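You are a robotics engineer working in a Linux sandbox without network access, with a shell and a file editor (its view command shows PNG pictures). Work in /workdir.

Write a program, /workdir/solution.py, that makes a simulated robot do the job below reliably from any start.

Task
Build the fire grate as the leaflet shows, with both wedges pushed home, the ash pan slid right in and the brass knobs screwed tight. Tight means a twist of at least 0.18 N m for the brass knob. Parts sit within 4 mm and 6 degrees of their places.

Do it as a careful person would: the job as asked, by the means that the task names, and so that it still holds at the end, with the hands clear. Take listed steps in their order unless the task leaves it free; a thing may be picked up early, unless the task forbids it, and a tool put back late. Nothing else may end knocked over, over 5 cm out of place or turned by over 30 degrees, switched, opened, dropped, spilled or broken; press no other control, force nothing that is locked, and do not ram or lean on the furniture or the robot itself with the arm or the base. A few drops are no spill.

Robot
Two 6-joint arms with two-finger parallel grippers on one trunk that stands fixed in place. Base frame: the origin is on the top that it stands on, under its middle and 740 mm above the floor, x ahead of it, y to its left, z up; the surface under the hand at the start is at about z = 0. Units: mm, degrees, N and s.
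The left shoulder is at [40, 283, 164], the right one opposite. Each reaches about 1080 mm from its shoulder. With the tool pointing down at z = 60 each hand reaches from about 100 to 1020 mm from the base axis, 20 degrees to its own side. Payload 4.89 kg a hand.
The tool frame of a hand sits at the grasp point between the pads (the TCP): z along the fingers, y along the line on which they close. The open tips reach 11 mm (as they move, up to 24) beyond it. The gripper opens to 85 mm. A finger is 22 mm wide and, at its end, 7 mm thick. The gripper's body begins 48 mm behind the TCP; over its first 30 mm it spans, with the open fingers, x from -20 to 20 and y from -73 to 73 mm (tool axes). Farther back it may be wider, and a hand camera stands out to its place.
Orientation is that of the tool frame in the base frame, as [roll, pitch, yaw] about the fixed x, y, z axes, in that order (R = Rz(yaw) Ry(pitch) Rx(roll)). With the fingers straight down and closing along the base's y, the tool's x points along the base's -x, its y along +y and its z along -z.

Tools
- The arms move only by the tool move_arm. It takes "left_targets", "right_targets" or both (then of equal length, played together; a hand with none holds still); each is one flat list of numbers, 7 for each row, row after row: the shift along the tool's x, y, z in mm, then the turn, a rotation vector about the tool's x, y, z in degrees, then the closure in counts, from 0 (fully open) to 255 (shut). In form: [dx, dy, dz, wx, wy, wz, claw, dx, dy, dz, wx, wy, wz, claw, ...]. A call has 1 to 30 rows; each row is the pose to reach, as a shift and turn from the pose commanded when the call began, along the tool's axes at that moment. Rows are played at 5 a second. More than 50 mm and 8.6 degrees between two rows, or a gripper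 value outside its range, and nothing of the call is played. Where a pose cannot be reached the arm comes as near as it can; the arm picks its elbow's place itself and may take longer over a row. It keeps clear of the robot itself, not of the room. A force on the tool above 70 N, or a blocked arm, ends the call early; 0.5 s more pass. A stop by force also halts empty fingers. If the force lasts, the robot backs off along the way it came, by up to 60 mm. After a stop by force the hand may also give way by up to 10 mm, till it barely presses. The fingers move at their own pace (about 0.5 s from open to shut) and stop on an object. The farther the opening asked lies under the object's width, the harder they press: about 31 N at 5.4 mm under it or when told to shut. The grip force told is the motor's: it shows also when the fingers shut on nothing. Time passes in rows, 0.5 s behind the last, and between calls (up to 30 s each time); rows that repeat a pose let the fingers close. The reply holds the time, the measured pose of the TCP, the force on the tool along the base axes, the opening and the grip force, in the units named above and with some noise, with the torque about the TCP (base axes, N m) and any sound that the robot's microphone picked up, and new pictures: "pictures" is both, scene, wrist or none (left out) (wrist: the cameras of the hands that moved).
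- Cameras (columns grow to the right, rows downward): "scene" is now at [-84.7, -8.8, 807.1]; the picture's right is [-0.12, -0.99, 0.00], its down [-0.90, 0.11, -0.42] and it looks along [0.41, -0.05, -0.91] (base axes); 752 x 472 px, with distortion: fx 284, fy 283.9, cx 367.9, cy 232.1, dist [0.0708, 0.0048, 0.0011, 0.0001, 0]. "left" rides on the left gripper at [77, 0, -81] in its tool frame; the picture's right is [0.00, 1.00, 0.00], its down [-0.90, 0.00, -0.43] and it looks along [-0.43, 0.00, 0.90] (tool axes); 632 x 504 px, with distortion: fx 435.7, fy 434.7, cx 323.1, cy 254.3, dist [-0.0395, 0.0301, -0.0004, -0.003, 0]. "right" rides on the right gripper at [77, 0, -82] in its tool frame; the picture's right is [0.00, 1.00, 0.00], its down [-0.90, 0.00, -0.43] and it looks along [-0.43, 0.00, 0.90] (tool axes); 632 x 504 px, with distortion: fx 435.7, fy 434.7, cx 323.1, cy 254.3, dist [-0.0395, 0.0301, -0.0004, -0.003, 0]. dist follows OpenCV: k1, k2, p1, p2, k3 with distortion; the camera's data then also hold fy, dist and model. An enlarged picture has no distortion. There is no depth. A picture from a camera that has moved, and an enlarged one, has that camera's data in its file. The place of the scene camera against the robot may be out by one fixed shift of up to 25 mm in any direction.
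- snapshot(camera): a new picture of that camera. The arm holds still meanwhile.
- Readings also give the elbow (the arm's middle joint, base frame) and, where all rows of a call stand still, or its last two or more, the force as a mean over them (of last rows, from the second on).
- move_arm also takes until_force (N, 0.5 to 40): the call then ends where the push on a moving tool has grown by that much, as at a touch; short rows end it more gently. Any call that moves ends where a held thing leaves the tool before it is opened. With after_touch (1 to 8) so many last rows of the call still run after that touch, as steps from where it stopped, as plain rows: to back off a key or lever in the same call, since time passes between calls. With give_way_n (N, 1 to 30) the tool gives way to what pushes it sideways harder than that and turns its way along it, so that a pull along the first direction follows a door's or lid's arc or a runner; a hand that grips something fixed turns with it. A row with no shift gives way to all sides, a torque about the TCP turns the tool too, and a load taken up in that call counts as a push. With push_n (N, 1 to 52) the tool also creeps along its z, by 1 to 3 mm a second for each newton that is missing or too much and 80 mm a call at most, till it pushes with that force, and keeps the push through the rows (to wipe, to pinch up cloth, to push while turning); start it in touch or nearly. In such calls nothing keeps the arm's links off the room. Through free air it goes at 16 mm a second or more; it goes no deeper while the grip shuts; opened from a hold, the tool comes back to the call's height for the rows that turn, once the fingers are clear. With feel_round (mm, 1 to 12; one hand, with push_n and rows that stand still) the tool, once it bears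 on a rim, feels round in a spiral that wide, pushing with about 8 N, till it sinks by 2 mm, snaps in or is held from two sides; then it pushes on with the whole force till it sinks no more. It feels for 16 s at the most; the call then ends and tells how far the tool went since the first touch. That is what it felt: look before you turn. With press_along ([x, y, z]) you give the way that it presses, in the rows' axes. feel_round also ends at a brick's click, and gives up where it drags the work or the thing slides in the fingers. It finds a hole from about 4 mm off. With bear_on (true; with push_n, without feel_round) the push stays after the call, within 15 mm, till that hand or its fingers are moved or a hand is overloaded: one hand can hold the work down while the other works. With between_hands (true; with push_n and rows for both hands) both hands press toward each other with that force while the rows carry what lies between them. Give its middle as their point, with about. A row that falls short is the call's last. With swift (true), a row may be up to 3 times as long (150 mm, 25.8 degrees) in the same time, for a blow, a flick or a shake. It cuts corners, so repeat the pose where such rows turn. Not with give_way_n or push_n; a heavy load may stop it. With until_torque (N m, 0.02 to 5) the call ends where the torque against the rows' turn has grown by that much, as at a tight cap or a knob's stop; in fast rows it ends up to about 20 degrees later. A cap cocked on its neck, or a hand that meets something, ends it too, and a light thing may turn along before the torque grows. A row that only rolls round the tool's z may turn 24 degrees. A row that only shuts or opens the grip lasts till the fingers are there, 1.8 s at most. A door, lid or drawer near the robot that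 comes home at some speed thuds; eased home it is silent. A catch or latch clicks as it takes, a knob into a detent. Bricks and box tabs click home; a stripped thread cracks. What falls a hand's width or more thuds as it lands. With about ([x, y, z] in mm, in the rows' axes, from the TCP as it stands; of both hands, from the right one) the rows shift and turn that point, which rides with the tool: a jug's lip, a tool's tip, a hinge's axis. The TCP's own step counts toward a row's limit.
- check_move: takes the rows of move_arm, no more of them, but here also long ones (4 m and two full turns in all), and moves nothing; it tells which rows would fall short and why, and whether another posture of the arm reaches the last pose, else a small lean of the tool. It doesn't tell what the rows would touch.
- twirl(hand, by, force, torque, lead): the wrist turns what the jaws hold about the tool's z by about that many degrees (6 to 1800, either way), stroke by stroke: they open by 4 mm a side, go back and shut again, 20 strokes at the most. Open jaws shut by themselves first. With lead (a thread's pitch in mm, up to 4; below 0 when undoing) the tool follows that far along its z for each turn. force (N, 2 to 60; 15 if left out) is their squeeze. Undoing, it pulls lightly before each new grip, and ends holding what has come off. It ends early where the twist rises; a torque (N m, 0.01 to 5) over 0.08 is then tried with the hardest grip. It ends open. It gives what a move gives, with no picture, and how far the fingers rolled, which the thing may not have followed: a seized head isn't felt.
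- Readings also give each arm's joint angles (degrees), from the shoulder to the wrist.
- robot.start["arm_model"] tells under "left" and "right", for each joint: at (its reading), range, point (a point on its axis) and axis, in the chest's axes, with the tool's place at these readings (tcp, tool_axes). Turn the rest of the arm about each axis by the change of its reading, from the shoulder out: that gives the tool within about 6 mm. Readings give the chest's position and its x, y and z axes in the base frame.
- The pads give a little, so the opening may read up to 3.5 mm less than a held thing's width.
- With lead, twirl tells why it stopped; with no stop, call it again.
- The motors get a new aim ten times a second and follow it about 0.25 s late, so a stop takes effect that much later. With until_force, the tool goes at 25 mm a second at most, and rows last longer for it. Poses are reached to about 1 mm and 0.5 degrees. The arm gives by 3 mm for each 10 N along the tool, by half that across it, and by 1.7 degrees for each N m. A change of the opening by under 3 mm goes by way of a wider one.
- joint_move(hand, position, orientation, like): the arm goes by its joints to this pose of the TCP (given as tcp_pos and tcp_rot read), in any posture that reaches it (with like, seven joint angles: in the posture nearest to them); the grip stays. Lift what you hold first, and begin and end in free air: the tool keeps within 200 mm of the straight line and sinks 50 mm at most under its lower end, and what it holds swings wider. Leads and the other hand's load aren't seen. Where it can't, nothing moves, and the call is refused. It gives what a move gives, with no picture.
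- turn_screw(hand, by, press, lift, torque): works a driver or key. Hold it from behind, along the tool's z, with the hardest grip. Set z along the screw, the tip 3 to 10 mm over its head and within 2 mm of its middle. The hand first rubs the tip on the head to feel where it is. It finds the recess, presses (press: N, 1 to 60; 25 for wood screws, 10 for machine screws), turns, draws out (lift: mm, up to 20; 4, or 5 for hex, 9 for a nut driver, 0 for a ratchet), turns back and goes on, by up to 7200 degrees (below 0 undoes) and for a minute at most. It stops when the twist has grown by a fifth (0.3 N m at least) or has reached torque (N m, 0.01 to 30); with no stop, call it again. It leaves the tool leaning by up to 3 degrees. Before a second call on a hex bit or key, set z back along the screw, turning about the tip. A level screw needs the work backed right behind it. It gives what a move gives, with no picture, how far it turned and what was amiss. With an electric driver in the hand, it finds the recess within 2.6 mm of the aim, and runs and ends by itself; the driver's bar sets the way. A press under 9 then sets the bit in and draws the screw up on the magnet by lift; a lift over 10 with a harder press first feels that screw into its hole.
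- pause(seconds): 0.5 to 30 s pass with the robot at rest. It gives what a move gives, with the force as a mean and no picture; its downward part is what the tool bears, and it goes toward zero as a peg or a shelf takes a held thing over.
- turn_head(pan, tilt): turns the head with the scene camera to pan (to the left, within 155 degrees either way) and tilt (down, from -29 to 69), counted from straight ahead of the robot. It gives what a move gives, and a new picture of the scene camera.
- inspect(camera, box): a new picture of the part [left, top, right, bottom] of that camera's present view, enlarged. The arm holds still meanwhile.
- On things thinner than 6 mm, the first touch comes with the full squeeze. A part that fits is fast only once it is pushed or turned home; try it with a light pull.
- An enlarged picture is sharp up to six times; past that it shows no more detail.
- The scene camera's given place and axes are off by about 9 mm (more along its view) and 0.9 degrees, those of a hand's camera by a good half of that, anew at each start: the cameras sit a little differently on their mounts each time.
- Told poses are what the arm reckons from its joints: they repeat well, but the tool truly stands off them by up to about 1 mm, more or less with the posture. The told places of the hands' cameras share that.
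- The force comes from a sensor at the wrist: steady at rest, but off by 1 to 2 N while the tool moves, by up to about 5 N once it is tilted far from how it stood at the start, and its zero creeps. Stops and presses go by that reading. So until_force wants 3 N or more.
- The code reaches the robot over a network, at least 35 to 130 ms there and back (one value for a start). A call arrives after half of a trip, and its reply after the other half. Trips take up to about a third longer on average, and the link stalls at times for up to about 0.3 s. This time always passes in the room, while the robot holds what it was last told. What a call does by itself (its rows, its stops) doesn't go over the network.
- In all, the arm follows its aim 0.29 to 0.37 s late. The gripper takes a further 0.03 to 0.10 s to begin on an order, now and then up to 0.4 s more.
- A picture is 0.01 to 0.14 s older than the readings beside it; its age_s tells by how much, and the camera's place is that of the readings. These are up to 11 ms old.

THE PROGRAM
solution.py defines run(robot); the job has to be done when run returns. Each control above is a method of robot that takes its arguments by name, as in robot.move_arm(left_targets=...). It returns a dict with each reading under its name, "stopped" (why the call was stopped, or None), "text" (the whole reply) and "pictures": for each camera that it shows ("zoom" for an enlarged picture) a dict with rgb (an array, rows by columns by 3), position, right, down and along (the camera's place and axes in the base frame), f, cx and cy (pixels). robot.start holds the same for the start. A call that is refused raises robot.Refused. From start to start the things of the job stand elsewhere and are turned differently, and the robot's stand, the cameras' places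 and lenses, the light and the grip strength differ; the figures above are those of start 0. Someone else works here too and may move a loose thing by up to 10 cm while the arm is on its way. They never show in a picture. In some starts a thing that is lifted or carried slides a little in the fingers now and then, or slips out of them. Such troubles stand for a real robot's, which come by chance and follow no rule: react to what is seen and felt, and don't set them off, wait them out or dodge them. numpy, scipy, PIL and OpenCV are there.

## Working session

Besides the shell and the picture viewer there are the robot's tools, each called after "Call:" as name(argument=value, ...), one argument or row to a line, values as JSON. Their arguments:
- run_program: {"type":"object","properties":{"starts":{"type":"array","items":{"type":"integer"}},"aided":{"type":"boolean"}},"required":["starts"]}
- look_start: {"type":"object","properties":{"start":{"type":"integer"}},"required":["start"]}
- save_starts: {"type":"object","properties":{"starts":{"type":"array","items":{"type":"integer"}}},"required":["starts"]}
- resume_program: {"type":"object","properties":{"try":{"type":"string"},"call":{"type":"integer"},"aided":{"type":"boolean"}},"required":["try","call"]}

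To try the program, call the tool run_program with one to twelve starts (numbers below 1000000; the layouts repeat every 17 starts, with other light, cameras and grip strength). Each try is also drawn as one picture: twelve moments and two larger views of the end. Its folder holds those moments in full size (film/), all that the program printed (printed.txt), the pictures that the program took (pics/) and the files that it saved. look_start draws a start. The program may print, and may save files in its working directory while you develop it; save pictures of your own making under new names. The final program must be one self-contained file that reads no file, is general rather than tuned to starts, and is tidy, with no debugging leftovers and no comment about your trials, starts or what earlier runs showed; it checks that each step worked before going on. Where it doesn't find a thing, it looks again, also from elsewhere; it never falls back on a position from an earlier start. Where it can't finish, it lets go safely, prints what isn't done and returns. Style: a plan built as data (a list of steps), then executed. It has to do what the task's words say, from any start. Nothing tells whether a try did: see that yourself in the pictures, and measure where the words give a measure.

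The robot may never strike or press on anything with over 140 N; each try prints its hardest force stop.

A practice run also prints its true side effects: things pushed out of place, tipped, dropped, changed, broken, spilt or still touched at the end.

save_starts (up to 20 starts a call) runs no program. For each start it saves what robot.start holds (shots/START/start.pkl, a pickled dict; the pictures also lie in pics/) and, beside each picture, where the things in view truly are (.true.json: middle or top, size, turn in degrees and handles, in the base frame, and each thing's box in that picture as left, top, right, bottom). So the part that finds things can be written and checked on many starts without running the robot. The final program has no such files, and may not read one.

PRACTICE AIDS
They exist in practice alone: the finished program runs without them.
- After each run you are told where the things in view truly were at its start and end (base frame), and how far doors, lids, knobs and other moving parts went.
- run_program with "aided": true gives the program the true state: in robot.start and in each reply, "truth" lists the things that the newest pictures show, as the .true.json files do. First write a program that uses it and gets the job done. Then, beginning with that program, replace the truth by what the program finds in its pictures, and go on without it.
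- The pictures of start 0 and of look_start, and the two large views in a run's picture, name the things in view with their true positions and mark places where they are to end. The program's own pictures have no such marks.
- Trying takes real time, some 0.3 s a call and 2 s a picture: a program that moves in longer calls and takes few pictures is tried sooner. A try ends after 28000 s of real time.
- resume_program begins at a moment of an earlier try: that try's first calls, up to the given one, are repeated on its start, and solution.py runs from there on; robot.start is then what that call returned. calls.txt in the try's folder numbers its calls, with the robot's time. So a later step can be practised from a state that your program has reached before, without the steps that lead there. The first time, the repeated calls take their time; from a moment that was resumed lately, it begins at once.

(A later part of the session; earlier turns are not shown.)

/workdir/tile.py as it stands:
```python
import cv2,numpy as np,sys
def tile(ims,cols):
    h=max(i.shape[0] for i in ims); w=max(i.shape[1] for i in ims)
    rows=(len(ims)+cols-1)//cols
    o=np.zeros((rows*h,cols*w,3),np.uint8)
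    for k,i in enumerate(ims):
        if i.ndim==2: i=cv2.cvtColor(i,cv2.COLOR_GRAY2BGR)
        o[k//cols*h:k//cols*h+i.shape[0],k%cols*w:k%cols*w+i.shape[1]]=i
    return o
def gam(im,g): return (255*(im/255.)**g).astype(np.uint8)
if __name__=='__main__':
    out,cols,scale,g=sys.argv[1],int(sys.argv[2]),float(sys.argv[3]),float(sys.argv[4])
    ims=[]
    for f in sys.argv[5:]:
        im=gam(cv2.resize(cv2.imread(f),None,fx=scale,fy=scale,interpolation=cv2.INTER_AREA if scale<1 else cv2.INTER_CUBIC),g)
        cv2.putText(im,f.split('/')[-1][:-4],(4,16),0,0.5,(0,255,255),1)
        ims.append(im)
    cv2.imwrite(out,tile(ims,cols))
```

Call:
run_program(
  starts=[1,2,3,5,7,10,12,14],
  aided=true,
)

```text
start 1: the program ran to its end; ended at 318 s after 180 calls; force stops 0; side effects: none; picture: runs/010_start1/film.png
truly, at the start (base frame, mm): grate frame middle [354.0, 19.0, 44.0], turned -101.0 degrees; grate bar middle [251.0, 471.0, 20.0], turned 163.0 degrees; grate bar middle [261.0, 396.0, 20.0], turned -7.0 degrees; grate bar middle [232.0, 329.0, 20.0], turned 3.0 degrees; grate bar middle [134.0, 288.0, 20.0], turned -3.0 degrees; grate bar middle [200.0, 252.0, 20.0], turned -3.0 degrees; grate bar middle [154.0, 204.0, 20.0], turned -3.0 degrees; grate bar middle [146.0, 30.0, 20.0], turned 124.0 degrees; flat keeper middle [265.0, -320.0, 4.0], turned -90.0 degrees; bright wedge middle [317.0, -221.0, 9.0], turned 125.0 degrees; front post middle [395.0, -356.0, 69.0], turned -90.0 degrees; bright wedge middle [336.0, -316.0, 9.0], turned 124.0 degrees; front post middle [395.0, -414.0, 69.0], turned -90.0 degrees; plain rail middle [205.0, -315.0, 6.0], turned 92.0 degrees; twisted rail middle [105.0, -226.0, 6.0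], turned -107.0 degrees; arched fireback middle [465.0, -310.0, 54.0], turned -90.0 degrees
truly, at the end (base frame, mm): grate frame middle [354.0, 19.0, 44.0], turned -101.0 degrees; grate bar middle [365.0, 49.0, 63.0], turned 170.0 degrees; grate bar middle [342.0, -74.0, 63.0], turned -11.0 degrees; grate bar middle [377.0, 110.0, 63.0], turned -10.0 degrees; grate bar middle [118.0, 263.0, 6.0], turned 4.0 degrees; grate bar middle [354.0, -12.0, 63.0], turned -11.0 degrees; grate bar middle [348.0, -43.0, 63.0], turned -11.0 degrees; grate bar middle [371.0, 79.0, 63.0], turned 169.0 degrees; flat keeper middle [265.0, -320.0, 4.0], turned -90.0 degrees; bright wedge middle [317.0, -221.0, 9.0], turned 125.0 degrees; front post middle [395.0, -356.0, 69.0], turned -90.0 degrees; bright wedge middle [336.0, -316.0, 9.0], turned 124.0 degrees; front post middle [395.0, -414.0, 69.0], turned -90.0 degrees; plain rail middle [205.0, -315.0, 6.0], turned 92.0 degrees; twisted rail middle [105.0, -226.0, 6.0], turned -107.0 degrees; arched fireback middle [465.0, -310.0, 54.0], turned -90.0 degrees

start 2: the program ran to its end; ended at 168 s after 91 calls; force stops 0; side effects: none; picture: runs/010_start2/film.png
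truly, at the start (base frame, mm): grate frame middle [395.0, 59.0, 44.0], turned -89.0 degrees; grate bar middle [70.0, 199.0, 20.0], turned 89.0 degrees; grate bar middle [198.0, 408.0, 20.0], turned 126.0 degrees; grate bar middle [287.0, 258.0, 20.0], turned -12.0 degrees; grate bar middle [173.0, 119.0, 20.0], turned 138.0 degrees; grate bar middle [156.0, 10.0, 20.0], turned 174.0 degrees; flat keeper middle [429.0, -464.0, 4.0], turned -178.0 degrees; bright wedge middle [367.0, -183.0, 9.0], turned 123.0 degrees; front post middle [445.0, -306.0, 69.0], turned -90.0 degrees; bright wedge middle [364.0, -284.0, 9.0], turned -65.0 degrees; front post middle [445.0, -364.0, 69.0], turned -90.0 degrees; plain rail middle [250.0, -297.0, 6.0], turned -73.0 degrees; twisted rail middle [112.0, -190.0, 6.0], turned 78.0 degrees; arched fireback middle [515.0, -260.0, 54.0], turned -90.0 degrees; ash pan middle [515.0, 415.0, 14.0], turned -84.0 degrees; brass knob middle [425.0, -126.0, 17.0], turned 178.0 degrees
truly, at the end (base frame, mm): grate frame middle [395.0, 59.0, 44.0], turned -89.0 degrees; grate bar middle [70.0, 199.0, 20.0], turned 89.0 degrees; grate bar middle [141.0, 546.0, 20.0], turned 166.0 degrees; grate bar middle [322.0, 561.0, 20.0], turned 7.0 degrees; grate bar middle [400.0, 152.0, 63.0], turned -179.0 degrees; grate bar middle [402.0, -34.0, 63.0], turned 1.0 degrees; grate bar middle [173.0, 119.0, 20.0], turned 138.0 degrees; grate bar middle [156.0, 10.0, 20.0], turned 174.0 degrees; flat keeper middle [429.0, -464.0, 4.0], turned -178.0 degrees; bright wedge middle [367.0, -183.0, 9.0], turned 123.0 degrees; front post middle [445.0, -306.0, 69.0], turned -90.0 degrees; bright wedge middle [364.0, -284.0, 9.0], turned -65.0 degrees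; front post middle [445.0, -364.0, 69.0], turned -90.0 degrees; plain rail middle [250.0, -297.0, 6.0], turned -73.0 degrees; twisted rail middle [112.0, -190.0, 6.0], turned 78.0 degrees; arched fireback middle [515.0, -260.0, 54.0], turned -90.0 degrees

start 3: the program ran to its end; ended at 289 s after 160 calls; force stops 0; side effects: none; picture: runs/010_start3/film.png
truly, at the start (base frame, mm): grate frame middle [409.0, -27.0, 44.0], turned -87.0 degrees; grate bar middle [293.0, 332.0, 20.0], turned -2.0 degrees; grate bar middle [117.0, 264.0, 20.0], turned -178.0 degrees; grate bar middle [284.0, 422.0, 20.0], turned 146.0 degrees; grate bar middle [323.0, 250.0, 20.0], turned -9.0 degrees; grate bar middle [224.0, -28.0, 20.0], turned -61.0 degrees; grate bar middle [263.0, 175.0, 20.0], turned 12.0 degrees; grate bar middle [126.0, 85.0, 20.0], turned 166.0 degrees; flat keeper middle [303.0, -384.0, 4.0], turned -89.0 degrees; bright wedge middle [421.0, -286.0, 9.0], turned 88.0 degrees; front post middle [445.0, -406.0, 69.0], turned -90.0 degrees; bright wedge middle [390.0, -378.0, 9.0], turned 137.0 degrees; front post middle [445.0, -464.0, 69.0], turned -90.0 degrees; plain rail middle [199.0, -363.0, 6.0], turned -82.0 degrees; twisted rail middle [76.0, -221.0, 6.0], turned -95.0 degrees; arched fireback middle [515.0, -360.0, 54.0], turned -90.0 degrees
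truly, at the end (base frame, mm): grate frame middle [409.0, -27.0, 44.0], turned -87.0 degrees; grate bar middle [419.0, -120.0, 63.0], turned 3.0 degrees; grate bar middle [117.0, 264.0, 20.0], turned -178.0 degrees; grate bar middle [299.0, 410.0, 6.0], turned 109.0 degrees; grate bar middle [410.0, 66.0, 63.0], turned 3.0 degrees; grate bar middle [417.0, -89.0, 63.0], turned 3.0 degrees; grate bar middle [411.0, 36.0, 63.0], turned 3.0 degrees; grate bar middle [413.0, 4.0, 63.0], turned -177.0 degrees; flat keeper middle [303.0, -384.0, 4.0], turned -89.0 degrees; bright wedge middle [421.0, -286.0, 9.0], turned 88.0 degrees; front post middle [445.0, -406.0, 69.0], turned -90.0 degrees; bright wedge middle [390.0, -378.0, 9.0], turned 137.0 degrees; front post middle [445.0, -464.0, 69.0], turned -90.0 degrees; plain rail middle [199.0, -363.0, 6.0], turned -82.0 degrees; twisted rail middle [76.0, -221.0, 6.0], turned -95.0 degrees; arched fireback middle [515.0, -360.0, 54.0], turned -90.0 degrees

start 5: the program ran to its end; ended at 376 s after 216 calls; force stops 0; side effects: none; picture: runs/010_start5/film.png
truly, at the start (base frame, mm): grate frame middle [364.0, 57.0, 44.0], turned -89.0 degrees; grate bar middle [240.0, 453.0, 20.0], turned -2.0 degrees; grate bar middle [333.0, 384.0, 20.0], turned 26.0 degrees; grate bar middle [136.0, 70.0, 20.0], turned -63.0 degrees; grate bar middle [280.0, 312.0, 20.0], turned 3.0 degrees; grate bar middle [109.0, 207.0, 20.0], turned -1.0 degrees; grate bar middle [440.0, 332.0, 20.0], turned -93.0 degrees; flat keeper middle [262.0, -246.0, 4.0], turned -91.0 degrees; bright wedge middle [314.0, -138.0, 9.0], turned -122.0 degrees; front post middle [395.0, -306.0, 69.0], turned -90.0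 degrees; bright wedge middle [312.0, -341.0, 9.0], turned 112.0 degrees; front post middle [395.0, -364.0, 69.0], turned -90.0 degrees; plain rail middle [215.0, -229.0, 6.0], turned 91.0 degrees; twisted rail middle [144.0, -264.0, 6.0], turned -91.0 degrees; arched fireback middle [465.0, -260.0, 54.0], turned -90.0 degrees; ash pan middle [571.0, 362.0, 14.0], turned 80.0 degrees
truly, at the end (base frame, mm): grate frame middle [364.0, 57.0, 44.0], turned -89.0 degrees; grate bar middle [371.0, -36.0, 63.0], turned -179.0 degrees; grate bar middle [370.0, 57.0, 63.0], turned 1.0 degrees; grate bar middle [368.0, 150.0, 63.0], turned 1.0 degrees; grate bar middle [368.0, 88.0, 63.0], turned 1.0 degrees; grate bar middle [371.0, -5.0, 63.0], turned 1.0 degrees; grate bar middle [370.0, 26.0, 63.0], turned 1.0 degrees; grate bar middle [368.0, 120.0, 63.0], turned -179.0 degrees; flat keeper middle [370.0, 57.0, 62.0], turned -89.0 degrees; bright wedge middle [314.0, -138.0, 9.0], turned -122.0 degrees; front post middle [395.0, -306.0, 69.0], turned -90.0 degrees; bright wedge middle [263.0, -307.0, 9.0], turned 114.0 degrees; front post middle [395.0, -364.0, 69.0], turned -90.0 degrees; plain rail middle [215.0, -229.0, 6.0], turned 91.0 degrees; twisted rail middle [144.0, -264.0, 6.0], turned -91.0 degrees; arched fireback middle [465.0, -260.0, 54.0], turned -90.0 degrees

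start 7: the program ran to its end; ended at 353 s after 169 calls; force stops 0; side effects: none; picture: runs/010_start7/film.png
truly, at the start (base frame, mm): grate frame middle [407.0, -47.0, 44.0], turned -96.0 degrees; grate bar middle [233.0, 395.0, 20.0], turned -179.0 degrees; grate bar middle [136.0, 44.0, 20.0], turned -123.0 degrees; grate bar middle [249.0, 331.0, 20.0], turned -20.0 degrees; grate bar middle [113.0, 215.0, 20.0], turned -146.0 degrees; grate bar middle [399.0, 470.0, 20.0], turned 17.0 degrees; grate bar middle [314.0, 150.0, 20.0], turned 0.0 degrees; grate bar middle [285.0, 122.0, 20.0], turned 0.0 degrees; flat keeper middle [310.0, -371.0, 4.0], turned -90.0 degrees; bright wedge middle [384.0, -237.0, 9.0], turned -32.0 degrees; front post middle [445.0, -406.0, 69.0], turned -90.0 degrees; bright wedge middle [438.0, -306.0, 9.0], turned -120.0 degrees; front post middle [445.0, -464.0, 69.0], turned -90.0 degrees; plain rail middle [247.0, -417.0, 6.0], turned -86.0 degrees; twisted rail middle [147.0, -228.0, 6.0], turned 74.0 degrees; arched fireback middle [515.0, -360.0, 54.0], turned -90.0 degrees
truly, at the end (base frame, mm): grate frame middle [407.0, -47.0, 44.0], turned -96.0 degrees; grate bar middle [422.0, 45.0, 63.0], turned 174.0 degrees; grate bar middle [403.0, -141.0, 63.0], turned 174.0 degrees; grate bar middle [249.0, 331.0, 20.0], turned -20.0 degrees; grate bar middle [113.0, 215.0, 20.0], turned -146.0 degrees; grate bar middle [418.0, 14.0, 63.0], turned -6.0 degrees; grate bar middle [416.0, -17.0, 63.0], turned -6.0 degrees; grate bar middle [405.0, -109.0, 63.0], turned -6.0 degrees; flat keeper middle [310.0, -371.0, 4.0], turned -90.0 degrees; bright wedge middle [384.0, -237.0, 9.0],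 turned -32.0 degrees; front post middle [445.0, -406.0, 69.0], turned -90.0 degrees; bright wedge middle [438.0, -306.0, 9.0], turned -120.0 degrees; front post middle [445.0, -464.0, 69.0], turned -90.0 degrees; plain rail middle [247.0, -417.0, 6.0], turned -86.0 degrees; twisted rail middle [147.0, -228.0, 6.0], turned 74.0 degrees; arched fireback middle [515.0, -360.0, 54.0], turned -90.0 degrees

start 10: the program ran to its end; ended at 225 s after 119 calls; force stops 0; side effects: grate bar is still touched; picture: runs/010_start10/film.png
truly, at the start (base frame, mm): grate frame middle [400.0, 72.0, 44.0], turned -91.0 degrees; grate bar middle [311.0, 527.0, 20.0], turned 135.0 degrees; grate bar middle [292.0, 419.0, 20.0], turned -11.0 degrees; grate bar middle [492.0, 233.0, 20.0], turned 179.0 degrees; grate bar middle [237.0, 245.0, 20.0], turned -97.0 degrees; grate bar middle [425.0, 389.0, 20.0], turned 88.0 degrees; grate bar middle [138.0, 16.0, 20.0], turned 167.0 degrees; grate bar middle [114.0, 252.0, 20.0], turned 54.0 degrees; flat keeper middle [390.0, -375.0, 4.0], turned 86.0 degrees; bright wedge middle [467.0, -178.0, 9.0], turned -125.0 degrees; front post middle [445.0, -306.0, 69.0], turned -90.0 degrees; bright wedge middle [218.0, -265.0, 9.0], turned 96.0 degrees; front post middle [445.0, -364.0, 69.0], turned -90.0 degrees; plain rail middle [295.0, -270.0, 6.0], turned -91.0 degrees; twisted rail middle [153.0, -169.0, 6.0], turned -78.0 degrees; arched fireback middle [515.0, -260.0, 54.0], turned -90.0 degrees
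truly, at the end (base frame, mm): grate frame middle [400.0, 72.0, 44.0], turned -91.0 degrees; grate bar middle [406.0, 133.0, 63.0], turned -1.0 degrees; grate bar middle [291.0, 419.0, 80.0], turned -11.0 degrees; grate bar middle [492.0, 233.0, 20.0], turned 179.0 degrees; grate bar middle [404.0, -22.0, 63.0], turned 179.0 degrees; grate bar middle [407.0, 165.0, 63.0], turned -1.0 degrees; grate bar middle [138.0, 16.0, 20.0], turned 167.0 degrees; grate bar middle [114.0, 252.0, 20.0], turned 54.0 degrees; flat keeper middle [390.0, -375.0, 4.0], turned 86.0 degrees; front post middle [445.0, -306.0, 69.0], turned -90.0 degrees; bright wedge middle [218.0, -265.0, 9.0], turned 96.0 degrees; front post middle [445.0, -364.0, 69.0], turned -90.0 degrees; plain rail middle [295.0, -270.0, 6.0], turned -91.0 degrees; twisted rail middle [153.0, -169.0, 6.0], turned -78.0 degrees; arched fireback middle [515.0, -260.0, 54.0], turned -90.0 degrees; ash pan middle [587.0, 406.0, 14.0], turned -179.0 degrees

start 12: the program ran to its end; ended at 568 s after 311 calls; force stops 0; side effects: grate pan is still touched; picture: runs/010_start12/film.png
truly, at the start (base frame, mm): grate frame middle [367.0, 32.0, 44.0], turned -89.0 degrees; grate bar middle [313.0, 434.0, 20.0], turned -178.0 degrees; grate bar middle [307.0, 400.0, 20.0], turned 1.0 degrees; grate bar middle [190.0, 132.0, 20.0], turned 82.0 degrees; grate bar middle [186.0, 322.0, 20.0], turned 94.0 degrees; grate bar middle [302.0, 353.0, 20.0], turned 10.0 degrees; grate bar middle [316.0, 274.0, 20.0], turned 22.0 degrees; flat keeper middle [307.0, -273.0, 4.0], turned -88.0 degrees; bright wedge middle [373.0, -179.0, 9.0], turned 136.0 degrees; front post middle [445.0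, -306.0, 69.0], turned -90.0 degrees; bright wedge middle [395.0, -273.0, 9.0], turned -87.0 degrees; front post middle [445.0, -364.0, 69.0], turned -90.0 degrees; plain rail middle [254.0, -273.0, 6.0], turned -90.0 degrees; twisted rail middle [132.0, -179.0, 6.0], turned -65.0 degrees; arched fireback middle [515.0, -260.0, 54.0], turned -90.0 degrees; ash pan middle [547.0, 353.0, 14.0], turned 34.0 degrees
truly, at the end (base frame, mm): grate frame middle [367.0, 32.0, 44.0], turned -89.0 degrees; grate bar middle [372.0, 64.0, 63.0], turned -179.0 degrees; grate bar middle [373.0, -30.0, 63.0], turned 1.0 degrees; grate bar middle [373.0, 1.0, 63.0], turned 1.0 degrees; grate bar middle [371.0, 94.0, 63.0], turned -179.0 degrees; grate bar middle [372.0, 32.0, 63.0], turned 1.0 degrees; grate bar middle [373.0, -61.0, 63.0], turned 1.0 degrees; grate bar middle [371.0, 126.0, 63.0], turned 1.0 degrees; flat keeper middle [373.0, 32.0, 62.0], turned -89.0 degrees; bright wedge middle [371.0, 153.0, 75.0], turned 91.0 degrees; front post middle [445.0, -306.0, 69.0], turned -90.0 degrees; bright wedge middle [373.0, -87.0, 75.0], turned -89.0 degrees; front post middle [445.0, -364.0, 69.0], turned -90.0 degrees; plain rail middle [254.0, -273.0, 6.0], turned -90.0 degrees; twisted rail middle [132.0, -179.0, 6.0], turned -65.0 degrees; arched fireback middle [465.0, 34.0, 86.0], turned -89.0 degrees

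start 14: the program ran to its end; ended at 255 s after 122 calls; force stops 0; side effects: none; picture: runs/010_start14/film.png
truly, at the start (base frame, mm): grate frame middle [418.0, 50.0, 44.0], turned -87.0 degrees; grate bar middle [303.0, 547.0, 20.0], turned -166.0 degrees; grate bar middle [359.0, 469.0, 20.0], turned 21.0 degrees; grate bar middle [271.0, 326.0, 20.0], turned 86.0 degrees; grate bar middle [364.0, 292.0, 20.0], turned 84.0 degrees; grate bar middle [208.0, 283.0, 20.0], turned -104.0 degrees; grate bar middle [127.0, 203.0, 20.0], turned 71.0 degrees; grate bar middle [173.0, 36.0, 20.0], turned 152.0 degrees; flat keeper middle [459.0, -447.0, 4.0], turned 179.0 degrees; bright wedge middle [434.0, -188.0, 9.0], turned -2.0 degrees; front post middle [445.0, -306.0, 69.0], turned -90.0 degrees; bright wedge middle [371.0, -298.0, 9.0], turned -89.0 degrees; front post middle [445.0, -364.0, 69.0], turned -90.0 degrees; plain rail middle [253.0, -283.0, 6.0], turned -90.0 degrees; twisted rail middle [153.0, -167.0, 6.0], turned 93.0 degrees; arched fireback middle [515.0, -260.0, 54.0], turned -90.0 degrees
truly, at the end (base frame, mm): grate frame middle [418.0, 50.0, 44.0], turned -87.0 degrees; grate bar middle [429.0, -43.0, 63.0], turned -177.0 degrees; grate bar middle [358.0, 469.0, 20.0], turned 21.0 degrees; grate bar middle [271.0, 326.0, 20.0], turned 86.0 degrees; grate bar middle [364.0, 292.0, 20.0], turned 84.0 degrees; grate bar middle [418.0, 143.0, 63.0], turned -177.0 degrees; grate bar middle [127.0, 203.0, 20.0], turned 71.0 degrees; grate bar middle [173.0, 36.0, 20.0], turned 152.0 degrees; flat keeper middle [459.0, -447.0, 4.0], turned 179.0 degrees; bright wedge middle [434.0, -188.0, 9.0], turned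 -2.0 degrees; front post middle [445.0, -306.0, 69.0], turned -90.0 degrees; bright wedge middle [371.0, -298.0, 9.0], turned -89.0 degrees; front post middle [445.0, -364.0, 69.0], turned -90.0 degrees; plain rail middle [253.0, -283.0, 6.0], turned -90.0 degrees; twisted rail middle [153.0, -167.0, 6.0], turned 93.0 degrees; arched fireback middle [515.0, -260.0, 54.0], turned -90.0 degrees
```

```bash
cd /workdir; for s in 1 2 3 5 7 10 12 14; do echo "== $s"; grep -v '^ *$' runs/010_start$s/printed.txt | grep -v '^  File\|^    [a-z].*(\|^ *[~^]\|Traceback' | tail -7 | cut -c1-200; done; echo; grep -h ' grip ' runs/010_start*/printed.txt | cut -c1-90
```

```text
== 1
CHECKPOINT 6 bar 4 call 172 t 298.9 cpu 43
   move bar [134. 289.   0.] right at [-12.    0.   28.6] z [ 0.  0. -1.] x [-1.  0.  0.] open 33.8 cost 3.2
     look 175 0.97 [0.6 0.4 0.  0.  0.  0.2]
     down 177 [ 0.6 -0.2 -0.1  0.2  0.2 -0.1] F [0.5 0.4 0.5] M [-5.  4.  0.] w 33.2
     lifted 179 F [ 0.5  0.6 -1.9] M [-8.  2. -2.] w 12.0
      [180] stopped in row 8 (right hand): the held thing left the tool; the commanded pose is now the measured one
<run_path>.Trouble: the right arm ended 192 mm short (stopped in row 8 (right hand): the held thing left the tool; the commanded pose is now the measured one)
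== 2
      [84] stopped in row 5 (right hand): touch
     in 84 [ 0.4 -0.1 -0.3  0.1  0.1  0.4] F [ 0.5  0.  -1.3] M [-2.  4.  1.] w 11.9
     frame [-0.  -0.1 -0.1  0.   0.   0. ] [0.97, 0.94, 0.96] [-0.8  0.3  0. ] [-0.9 -0.8 -1.1]
     seat 90 0.91 [  0.4   0.4   0.3   0.    0.2 179.8]
CHECKPOINT 2 bar 2 call 90 t 163.6 cpu 23
   move bar [322. 561.   0.] left at [ 0.   0.  28.6] z [ 0.  0. -1.] x [-1.  0.  0.] open 33.8 cost 1.2
<run_path>.Trouble: no clear way for the left arm
== 3
CHECKPOINT 5 bar 5 call 152 t 269.6 cpu 38
   move bar [284. 422.   0.] left at [ 4.9  0.  28.2] z [-0.3  0.  -1. ] x [-1.   0.   0.3] open 33.8 cost 2.3
     look 155 0.97 [-0.3  0.1  0.   0.   0.  -0.2]
     down 157 [ 0.1 -0.2 -0.4 -0.1  0.2 -0.2] F [ 0.1 -1.8 -0.2] M [24.  1. -6.] w 33.4
     lifted 159 F [ 0.4 -0.1 -1.9] M [ 1.  6. -1.] w 12.2
      [160] heard: thud stopped in row 9 (left hand): the held thing left the tool; the commanded pose is now the measured one
<run_path>.Trouble: the left arm ended 328 mm short (stopped in row 9 (left hand): the held thing left the tool; the commanded pose is now the measured one)
== 5
     frame [-0.1  0.4 -0.   0.  -0.   0. ] [0.96, 0.95, 0.94] [ 0.7 -0.2  0.2] [ 0.9  0.2 -0.8]
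     seat 209 0.91 [ 0.5  0.1  0.5  0.7 -0.   0.2]
CHECKPOINT 8 left wedge call 209 t 358.3 cpu 41
   move wedge [ 304. -321.    0.] left at [-2.   0.  27.6] z [ 0.  0. -1.] x [-1.  0.  0.] open 35.4 cost 1.7
     look 213 0.91 [-1.2  0.3  0.   0.   0.  -1.4]
     down 215 [-0.1  0.2  0.7 -0.1 -0.1  0.1] F [-2.5  1.  -0.3] M [-14. -37.   0.] w 35.3
<run_path>.Trouble: the fingers closed to 0.0 mm on the wedge
== 7
     entry 162 [ 0.2  0.2 -0.3  0.1 -0.4  0.1] F [ 0.7 -1.5 -2. ] M [23. 11. -1.] w 11.9
      [163] stopped in row 5 (left hand): touch
     in 163 [-0.4  0.2 -0.1  0.1 -0.2  0.1] F [ 0.3 -0.5 -2.5] M [7. 7. 0.] w 11.9
     frame [ 0.2 -0.5  0.7  0.  -0.   0. ] [0.52, 0.94, 0.96] [0.2 0.4 0.3] [-0.  -0.7 -0.4]
     seat 169 0.56 [ 0.4  1.  -0.3  0.7  0.6  0.8]
CHECKPOINT 5 bar 5 call 169 t 352.6 cpu 70
IndexError: list index out of range
== 10
     seat 111 0.92 [  0.4   0.1  -0.1  -0.1  -0.7 179.8]
CHECKPOINT 3 bar 6 call 111 t 205.4 cpu 28
   move bar [292. 418.   0.] right at [ 0.   0.  28.6] z [ 0.  0. -1.] x [-1.  0.  0.] open 33.8 cost 2.1
     look 115 0.94 [0.2 0.1 0.  0.  0.  0. ]
     down 117 [-0.7  0.3 -0.4 -0.4  0.2  0.3] F [-0.4  0.3  0.8] M [-4. -1.  0.] w 33.9
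     lifted 119 F [-0.5  0.3 -1.8] M [-3. -3.  0.] w 12.0
<run_path>.Trouble: no clear way for the right arm
== 12
     frame [ 0.   0.3  0.2  0.  -0.  -0. ] [0.89, 0.89, 0.78] [ 0.5  0.2 -0. ] [ 0.4  1.1 -0.1]
     seat 304 0.8 [-0.7 -0.3  0.4  0.   0.1  0.2]
CHECKPOINT 11 ash pan call 304 t 551.7 cpu 57
   move pan [533. 373.   0.] left at [  0.  -73.3  28.6] z [ 0.  0. -1.] x [0. 1. 0.] open 33 cost 1.1
     look 308 0.96 [ 0.6 -1.3  0.   0.   0.  -0.2]
     down 310 [-0.1 -0.   0.2 -0.1  0.  -0. ] F [-0.2  0.7 -0.3] M [-11.  -4.   1.] w 33.2
<run_path>.Trouble: the fingers closed to 14.0 mm on the pan
== 14
CHECKPOINT 2 bar 2 call 114 t 238.9 cpu 41
   move bar [359. 468.   0.] left at [ 0.   0.  28.6] z [ 0.  0. -1.] x [-1.  0.  0.] open 33.8 cost 1.2
     look 117 0.97 [0.1 0.6 0.  0.  0.  0.1]
     down 119 [-0.4 -0.1 -0.3 -0.   0.2  0.1] F [-0.3 -0.5  0.4] M [ 6. -6.  0.] w 33.1
     lifted 121 F [-0.5 -0.5 -0.1] M [ 7. -6. -2.] w 0.0
      [122] stopped in row 1 (left hand): the held thing left the tool; the commanded pose is now the measured one
<run_path>.Trouble: the left arm ended 362 mm short (stopped in row 1 (left hand): the held thing left the tool; the commanded pose is now the measured one)

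     grip 62 [0.94, 0.89] [ 0.1 -0.2  0.4 -0.1 -0.2 -0.1]
     grip 82 [0.96, 0.91] [ 0.2 -0.   0.1 -0.2 -0.4 -0.1]
     grip 102 [0.89, 0.84] [-0.   0.2 -0.2  0.1  0.1 -0. ]
     grip 123 [0.94, 0.89] [ 0.2 -0.  -0.3  0.1 -0.  -0.2]
     grip 144 [0.85, 0.79] [ 0.5  0.2 -0.2 -0.4 -0.1 -0.1]
     grip 164 [0.95, 0.9] [ 0.5  0.2 -0.1 -0.7  0.1 -0.2]
     grip 61 [0.56, 0.86] [-0.3 -0.3  0.8  0.   3.2  0.1]
     grip 81 [0.92, 0.88] [-0.4 -0.1  0.2  0.1  1.6 -0.1]
     grip 103 [0.85, 0.8] [-0.1 -0.3 -0.3  0.1  0.1  0.2]
     grip 61 [0.84, 0.84] [ 0.2 -0.4 -0.5  0.1 -0.1 -0.3]
     grip 81 [0.94, 0.89] [ 0.3 -0.1 -0.6 -0.4 -0.1 -0.1]
     grip 101 [0.88, 0.82] [ 0.2 -0.5 -0.3  0.2 -0.4 -0. ]
     grip 123 [0.96, 0.91] [ 0.  -0.3 -0.5  0.1 -0.1 -0.1]
     grip 143 [0.81, 0.76] [ 0.5 -0.2 -0.3 -0.4 -0.1 -0.2]
     grip 164 [0.81, 0.77] [ 0.1 -0.2 -0.4  0.1 -0.1 -0.2]
     grip 184 [0.89, 0.85] [ 0.1 -0.4 -0.8  0.4  0.4 -0.2]
     grip 204 [0.96, 0.91] [-0.1 -0.3 -0.7  0.7  0.2 -0.4]
     grip 224 [0.95, 0.9] [-0.4 -0.2 -0.3  0.1 -0.4  0. ]
     grip 267 [0.95, 0.9] [-0.6 -0.1  0.5  0.1 -0.5  0.1]
     grip 296 [0.67, 0.83] [-4.5 -0.3 -0.4 -0.1  0.1 -0.3]
     grip 86 [0.93, 0.88] [ 0.3  0.5 -0.5  0.1 -0.3  0.2]
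     grip 106 [0.91, 0.87] [ 0.2  0.1 -0.6  0.   0.4  0.2]
     grip 62 [0.94, 0.89] [-0.2 -0.1 -0.4  0.2  0.1 -0.1]
     grip 82 [0.95, 0.89] [ 0.1 -0.2 -0.3 -0.2 -0.  -0.1]
     grip 62 [0.97, 0.92] [ 0.3 -0.1 -0.  -0.2  0.2  0.2]
     grip 82 [0.91, 0.86] [ 0.2 -0.  -0.4 -0.1 -0.4  0. ]
     grip 102 [0.92, 0.87] [ 0.3  0.  -0.2  0.  -0.   0.2]
     grip 123 [0.87, 0.82] [ 0.1  0.1 -0.1 -0.  -0.1  0.1]
     grip 144 [0.95, 0.9] [ 0.1  0.1 -0.1 -0.1 -0.1  0. ]
     grip 61 [0.96, 0.91] [ 0.4 -0.1 -0.5 -0.1  0.3  0.2]
     grip 81 [0.93, 0.88] [-0.2 -0.1 -0.2 -0.2  0.1  0.4]
     grip 101 [0.88, 0.83] [ 0.2 -0.2 -0.7 -0.1 -0.2  0.4]
     grip 121 [0.92, 0.87] [ 0.1  0.1 -0.1  0.3  0.  -0. ]
     grip 141 [0.85, 0.81] [-0.3 -0.2  0.1 -0.1 -0.3  0.1]
     grip 161 [0.82, 0.78] [-0.  -0.  -0.  -0.4 -0.   0.2]
     grip 181 [0.88, 0.84] [ 0.4  0.2 -0.1 -0.3  0.   0. ]
     grip 201 [0.95, 0.9] [ 0.1  0.  -0.3  0.4 -0.   0.1]
     grip 78 [0.8, 0.84] [ 1.2  0.3  0.1  0.1 -0.1  0.1]
     grip 98 [0.89, 0.84] [ 0.4  1.3  0.4 -0.2 -0.2  0.3]
     grip 120 [0.9, 0.9] [-0.1  0.1  0.7 -0.2  0.5  0.3]
     grip 140 [0.82, 0.77] [1.3 0.5 0.  0.  0.4 1. ]
     grip 161 [0.36, 0.54] [-4.4 -0.1  1.6 -0.1  0.1  0.4]
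```

```bash
cd /workdir; sed -n '/CHECKPOINT 8/,/CHECKPOINT 11/p' runs/010_start12/printed.txt | cut -c1-170; head -22 runs/010_start7/printed.txt | cut -c1-170; grep '  frame' runs/010_start7/printed.txt | cut -c1-170; grep CHECKPOINT runs/010_start*/printed.txt | grep 'CHECKPOINT 0'
```

```text
CHECKPOINT 8 left wedge call 212 t 378.1 cpu 42
   move wedge [ 359. -165.    0.] left at [-2.   0.  27.6] z [ 0.  0. -1.] x [-1.  0.  0.] open 22.4 cost 2.8
     look 215 0.94 [-0.9 -0.7  0.   0.   0.   0.7]
     down 217 [-0.3 -0.2 -0.2 -0.1 -0.   0. ] F [-0.1  0.3  0.2] M [-5. -2.  3.] w 22.8
     lifted 219 F [-0.3  0.5 -0.7] M [-7. -5. -1.] w 14.0
     frame [ 0.5  0.8 -0.1 -0.  -0.  -0. ] [0.95, 0.87, 0.92] [ 0.2 -0.7  0.7] [ 0.2 -0.3 -1.2]
     grip 224 [0.95, 0.9] [-0.4 -0.2 -0.3  0.1 -0.4  0. ]
     entry 225 [-0.1 -0.3  0.  -0.  -0.  -0. ] F [-0.1  0.4 -0.3] M [-7. -2.  1.] w 14.0
     enter 226 [20.7  0.1 -1.9 -0.  -0.  -0. ] F [-0.1  0.6 -0.4] M [-7. -2.  1.] w 14.0
     low 227 [11.6 -0.  -0.7 -0.  -0.2  0.1] F [-0.4  1.2  2.4] M [-17.   0.  -1.] w 14.0
      [228] stopped in row 9 (left hand): touch
     touch 228 [ 0.   0.1 -0.5 -0.1 -0.3 -0. ] F [ 0.  -1.6 -0.4] M [-13.  -1.   1.] w 14.0
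     push 229 [ 0.   0.1 -0.5 -0.1 -0.2 -0. ] F [-0.8  1.   2.9] M [-29.   0.   0.] w 14.0
     push 230 [-0.1  0.2 -0.5 -0.1 -0.1 -0. ] F [-1.5  4.1  3. ] M [-30.  -3.  -2.] w 14.0
     push 231 [-0.4  0.3 -0.5 -0.  -0.  -0. ] F [-1.7  6.9  3.5] M [-28.  -1.  -3.] w 14.0
     push 232 [-1.1  0.3 -0.5 -0.   0.1 -0. ] F [-2.   9.5  4.1] M [-23.   5.  -4.] w 14.0
     push 233 [-1.6  0.2 -0.5 -0.1  0.1 -0.1] F [0.2 9.8 3.3] M [-23.  -1.   1.] w 14.0
     push 234 [-2.3  0.4 -0.3 -0.   0.3 -0. ] F [-2.5 12.2  4.2] M [-18.   2.  -4.] w 14.0
     pull 236 [ 2.9  0.2 -0.6 -0.   0.5 -0. ] F [-0.4 -1.   2.9] M [-20.  -6.   0.] w 14.0
      [237] stopped in row 10 (left hand): touch
     again 237 [-1.2  0.3 -0.6  0.1  0.6 -0.1] F [-0.2 -0.3 -0.1] M [-17.  -7.   3.] w 14.0
     frame [-0.1 -0.3  0.5 -0.   0.   0.1] [0.93, 0.92, 0.93] [ 0.1 -0.6  0.4] [ 0.1  0.5 -0.4]
     seat 243 0.94 [ 4.   0.4  0.2 -0.8  0.1  0.4]
CHECKPOINT 9 right wedge call 243 t 432.4 cpu 45
   move wedge [ 397. -294.    0.] right at [ 9.2  0.  28.3] z [-0.5  0.  -0.9] x [-0.9  0.   0.5] open 27.4 cost 4.0
     look 246 0.94 [0.1 0.7 0.  0.  0.  0.7]
     down 248 [-0.2  0.7  0.3 -0.1  0.  -0.2] F [-0.8  0.9  1.2] M [-4. -8.  7.] w 27.6
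     lifted 250 F [-0.5  0.3  0.1] M [-1. -7.  4.] w 14.0
      [253] stopped in row 8 (right hand): touch
   move wedge [ 380. -154.    0.] right at [-2.   0.  27.6] z [ 0.  0. -1.] x [-1.  0.  0.] open 35.4 cost 2.0
     look 257 0.94 [0.9 0.  0.  0.  0.  0.2]
     down 259 [-0.6 -0.1  0.6  0.1  0.2  0. ] F [0.5 0.  0.9] M [0. 6. 2.] w 35.2
     lifted 261 F [-0.1  0.4 -0.3] M [-3. -1.  0.] w 14.0
     frame [-1.  -1.6 -0.5 -0.   0.1 -0.1] [0.94, 0.9, 0.93] [-0.7  0.6  0.4] [-0.3 -0.4 -0.8]
     grip 267 [0.95, 0.9] [-0.6 -0.1  0.5  0.1 -0.5  0.1]
     entry 268 [-0.1 -0.  -0.6  0.2  0.1  0.1] F [0.2 0.3 0.6] M [-4.  3.  0.] w 14.0
     enter 269 [21.5  0.6 -1.5 -0.1  0.2  0.1] F [0.8 0.2 0.3] M [-2.  7. -1.] w 14.0
     low 270 [11.6  0.3 -0.4 -0.3 -0.   0.1] F [ 0.5 -1.   3.1] M [13.  3. -1.] w 14.0
      [271] stopped in row 9 (right hand): touch
     touch 271 [-1.3 -0.1 -0.2 -0.2 -0.2 -0.3] F [0.8 3.2 0.3] M [10. -2. -2.] w 14.0
     push 272 [-1.3 -0.1 -0.2 -0.2 -0.1 -0.3] F [ 0.2 -0.9  0.9] M [17. -3. -1.] w 14.0
     push 273 [-1.4 -0.1 -0.2 -0.2 -0.1 -0.3] F [ 0.5 -3.9  0.9] M [14. -2. -1.] w 14.0
     push 274 [-1.6  0.  -0.3 -0.2 -0.  -0.2] F [ 0.5 -6.8  1.4] M [11. -6. -3.] w 14.0
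     push 275 [-1.9 -0.1  0.  -0.3 -0.  -0.3] F [ -1.8 -10.1   2.1] M [8. 0. 4.] w 14.0
     push 276 [-2.3 -0.1  0.  -0.2  0.1 -0.3] F [  0.2 -10.    1.5] M [ 8. -9.  0.] w 14.0
     push 277 [-3.1  0.1 -0.1 -0.2  0.3 -0.2] F [  0.5 -13.5   2.3] M [ 6. -4. -1.] w 14.0
     frame [0.3 0.3 0.2 0.  0.  0. ] [0.94, 0.94, 0.93] [-0.4  0.4  0.4] [ 0.1 -0.3 -0.4]
     seat 283 0.92 [ 5.2  0.4  0.1  1.3 -0.2  0.7]
CHECKPOINT 10 fireback call 283 t 510.6 cpu 51
   move fireback [ 514. -260.    8.] right at [ 0.   0.  88.5] z [ 0.  0. -1.] x [-1.  0.  0.] open 25 cost 0.8
     look 287 0.95 [-3.7 -0.1  0.   0.   0.   0.2]
     down 289 [ 0.2  0.  -0.4 -0.3 -0.2  0.2] F [0.6 0.4 0.7] M [-6.  7.  2.] w 25.2
     lifted 291 F [ 0.3  0.7 -4.6] M [-7.  4. -2.] w 5.6
     frame [ 1.1  0.  -0.1 -0.  -0.1  0. ] [0.94, 0.91, 0.54] [0.5 0.4 0.1] [0.3 0.7 0.2]
     grip 296 [0.67, 0.83] [-4.5 -0.3 -0.4 -0.1  0.1 -0.3]
     entry 297 [ 0.3  0.1 -0.   0.2  0.1 -0.3] F [ 0.1  0.3 -3.6] M [-2.  1.  0.] w 5.6
      [298] stopped in row 13 (right hand): touch
     in 298 [ 0.7  0.4 -0.5  0.2 -0.  -0.2] F [ 0.8  0.7 -2.9] M [13.  0. -3.] w 5.6
     frame [ 0.   0.3  0.2  0.  -0.  -0. ] [0.89, 0.89, 0.78] [ 0.5  0.2 -0. ] [ 0.4  1.1 -0.1]
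     seat 304 0.8 [-0.7 -0.3  0.4  0.   0.1  0.2]
CHECKPOINT 11 ash pan call 304 t 551.7 cpu 57
   frame [np.float64(0.36), np.float64(0.38), np.float64(0.34), np.float64(0.97)]
   find fireback holder [(0.83, 0.46)] not (0.17, 0.5)
   find post holder [(0.84, 0.67)] not 0
   find pan [(0.63, 0.56)] not 0
   find keeper [(0.92, 0.76)] not 0
   find plain rail [(0.98, 0.68)] not (0.66, 0.63)
   find twisted rail [(0.83, 0.75)] not 0
   find bar [(0.78, 0.91), (0.72, 0.86), (0.79, 0.81), (0.69, 0.8), (0.59, 0.79), (0.58, 0.75)] not (0.5, 0.7)
   find knob [(0.86, 0.86), (0.9, 0.81)] not 0
   find wedge [(0.94, 0.87), (0.85, 0.74)] not (0.53, 0.71)
   find fireback holder [(0.84, 0.49)] not (0.38, 0.45)
   find post holder [(0.87, 0.65)] not 0
   find pan [] not (0.54, 0.56)
   find keeper [(0.94, 0.75)] not 0
   find plain rail [(0.95, 0.72)] not (0.58, 0.6)
   find twisted rail [(0.82, 0.75)] not 0
   find bar [(0.78, 0.82), (0.7, 0.79), (0.64, 0.75), (0.64, 0.71), (0.65, 0.7)] not (0.56, 0.72)
   find knob [(0.85, 0.87), (0.91, 0.83)] not 0
   find wedge [(0.93, 0.86), (0.89, 0.74)] not (0.54, 0.68)
CHECKPOINT 0 bar 1 call 67 t 148.4 cpu 43
   move bar [235. 395.   0.] right at [-23.    0.   28.6] z [ 0.  0. -1.] x [-1.  0.  0.] open 33.8 cost 2.0
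     look 69 0.96 [ 1.8  0.9  0.   0.   0.  -0.5]
   frame [np.float64(0.36), np.float64(0.38), np.float64(0.34), np.float64(0.97)]
     frame [ 0.4 -0.2  0.2 -0.  -0.   0. ] [0.97, 0.95, 0.62] [ 0.4  0.1 -0.3] [-1.3  0.3 -2.5]
     frame [ 0.1 -0.2 -0.1  0.  -0.  -0.1] [0.98, 0.97, 0.43] [ 0.3  0.2 -0.3] [-0.8  0.1 -1.1]
     frame [ 0.4 -1.  -0.5 -0.1  0.   0.1] [0.63, 0.96, 0.93] [0.6 1.  0. ] [ 1.  -1.1 -1.7]
     frame [ 0.4 -0.1 -0.1  0.  -0.   0. ] [0.61, 0.96, 0.95] [0.9 1.2 0. ] [ 1.1 -1.4 -1.8]
     frame [-1.7  1.6  0.5  0.   0.  -0. ] [0.97, 0.85, 0.69] [-0.3 -0.2  0.2] [-1.1 -0.6 -3. ]
     frame [-0.  -0.2 -0.  -0.   0.  -0. ] [0.95, 0.85, 0.51] [-0.3  0.   0.1] [-0.7 -0.6 -2.2]
     frame [-0.2  0.2 -0.6  0.   0.   0. ] [0.48, 0.87, 0.96] [-0.2 -0.   1.2] [-0.4 -0.6 -0.4]
     frame [ 0.8 -0.4  0.1  0.  -0.  -0. ] [0.5, 0.87, 0.94] [0.2 0.3 0.4] [ 0.  -0.9 -1. ]
     frame [-0.   0.5 -0.8 -0.  -0.  -0.1] [0.6, 0.91, 0.94] [0.1 0.1 0.9] [-0.6 -1.3  0.3]
     frame [ 0.2 -0.5  0.7  0.  -0.   0. ] [0.52, 0.94, 0.96] [0.2 0.4 0.3] [-0.  -0.7 -0.4]
runs/010_start1/printed.txt:CHECKPOINT 0 bar 1 call 50 t 88.0 cpu 19
runs/010_start10/printed.txt:CHECKPOINT 0 bar 1 call 50 t 88.7 cpu 20
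runs/010_start12/printed.txt:CHECKPOINT 0 bar 1 call 50 t 89.3 cpu 19
runs/010_start14/printed.txt:CHECKPOINT 0 bar 1 call 74 t 154.7 cpu 36
runs/010_start2/printed.txt:CHECKPOINT 0 bar 1 call 50 t 89.0 cpu 18
runs/010_start3/printed.txt:CHECKPOINT 0 bar 1 call 50 t 87.7 cpu 20
runs/010_start5/printed.txt:CHECKPOINT 0 bar 1 call 50 t 88.9 cpu 18
runs/010_start7/printed.txt:CHECKPOINT 0 bar 1 call 67 t 148.4 cpu 43
```

```bash
cd /workdir; python3 tile.py v/a.jpg 1 0.8 1 runs/010_start7/o0140_grip.jpg runs/010_start12/o0283_seat.jpg runs/010_start12/o0296_grip.jpg; head -22 runs/010_start14/printed.txt | cut -c1-150;  grep '  frame' runs/010_start14/printed.txt | cut -c1-170
```

```text
   frame [np.float64(0.41), np.float64(0.51), np.float64(0.33), np.float64(0.97)]
   find fireback holder [] not (0.57, 0.49)
   find post holder [(0.75, 0.65)] not 0
   find pan [(0.7, 0.59)] not 0
   find keeper [(0.88, 0.87)] not 0
   find plain rail [(0.74, 0.7)] not 0
   find twisted rail [(0.67, 0.67)] not (0.48, 0.5)
   find bar [(0.92, 0.88), (0.88, 0.85), (0.83, 0.81), (0.75, 0.8), (0.87, 0.79), (0.83, 0.79), (0.88, 0.77)] not 0
   find knob [(0.78, 0.84), (0.79, 0.83)] not 0
   find wedge [(0.81, 0.82), (0.69, 0.76)] not (0.5, 0.59)
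   find fireback holder [(0.72, 0.47)] not (0.39, 0.45)
   find post holder [(0.79, 0.64)] not (0.26, 0.54)
   find pan [(0.76, 0.62)] not 0
   find keeper [(0.87, 0.85)] not 0
   find plain rail [(0.74, 0.72)] not 0
   find twisted rail [(0.7, 0.73)] not 0
   find bar [(0.9, 0.87), (0.78, 0.87), (0.79, 0.82), (0.81, 0.79), (0.86, 0.79), (0.86, 0.79), (0.75, 0.76)] not 0
   find knob [(0.82, 0.85), (0.85, 0.84)] not 0
   find wedge [(0.83, 0.85), (0.67, 0.74)] not (0.52, 0.62)
CHECKPOINT 0 bar 1 call 74 t 154.7 cpu 36
   move bar [209. 283.   0.] right at [23.   0.  28.6] z [ 0.  0. -1.] x [-1.  0.  0.] open 33.8 cost 2.1
     look 77 0.97 [ 0.2  0.6  0.   0.   0.  -0.1]
   frame [np.float64(0.41), np.float64(0.51), np.float64(0.33), np.float64(0.97)]
     frame [-0.5 -1.1  0.1  0.  -0.  -0. ] [0.97, 0.96, 0.97] [-0.5  0.6 -0.7] [-0.3 -0.3 -0.9]
     frame [-0.2  0.2 -0.4  0.   0.   0.1] [0.93, 0.93, 0.95] [-0.6  0.7 -0.4] [-0.  -0.7 -0.8]
     frame [ 0.4  1.2  0.7 -0.1  0.   0. ] [0.97, 0.96, 0.94] [-0.1 -0.6 -0.2] [ 0.2  0.4 -0.5]
     frame [-0.2 -0.  -0.3 -0.   0.  -0. ] [0.96, 0.94, 0.94] [-0.2 -0.4  0.2] [ 0.2  0.2 -0.2]
```

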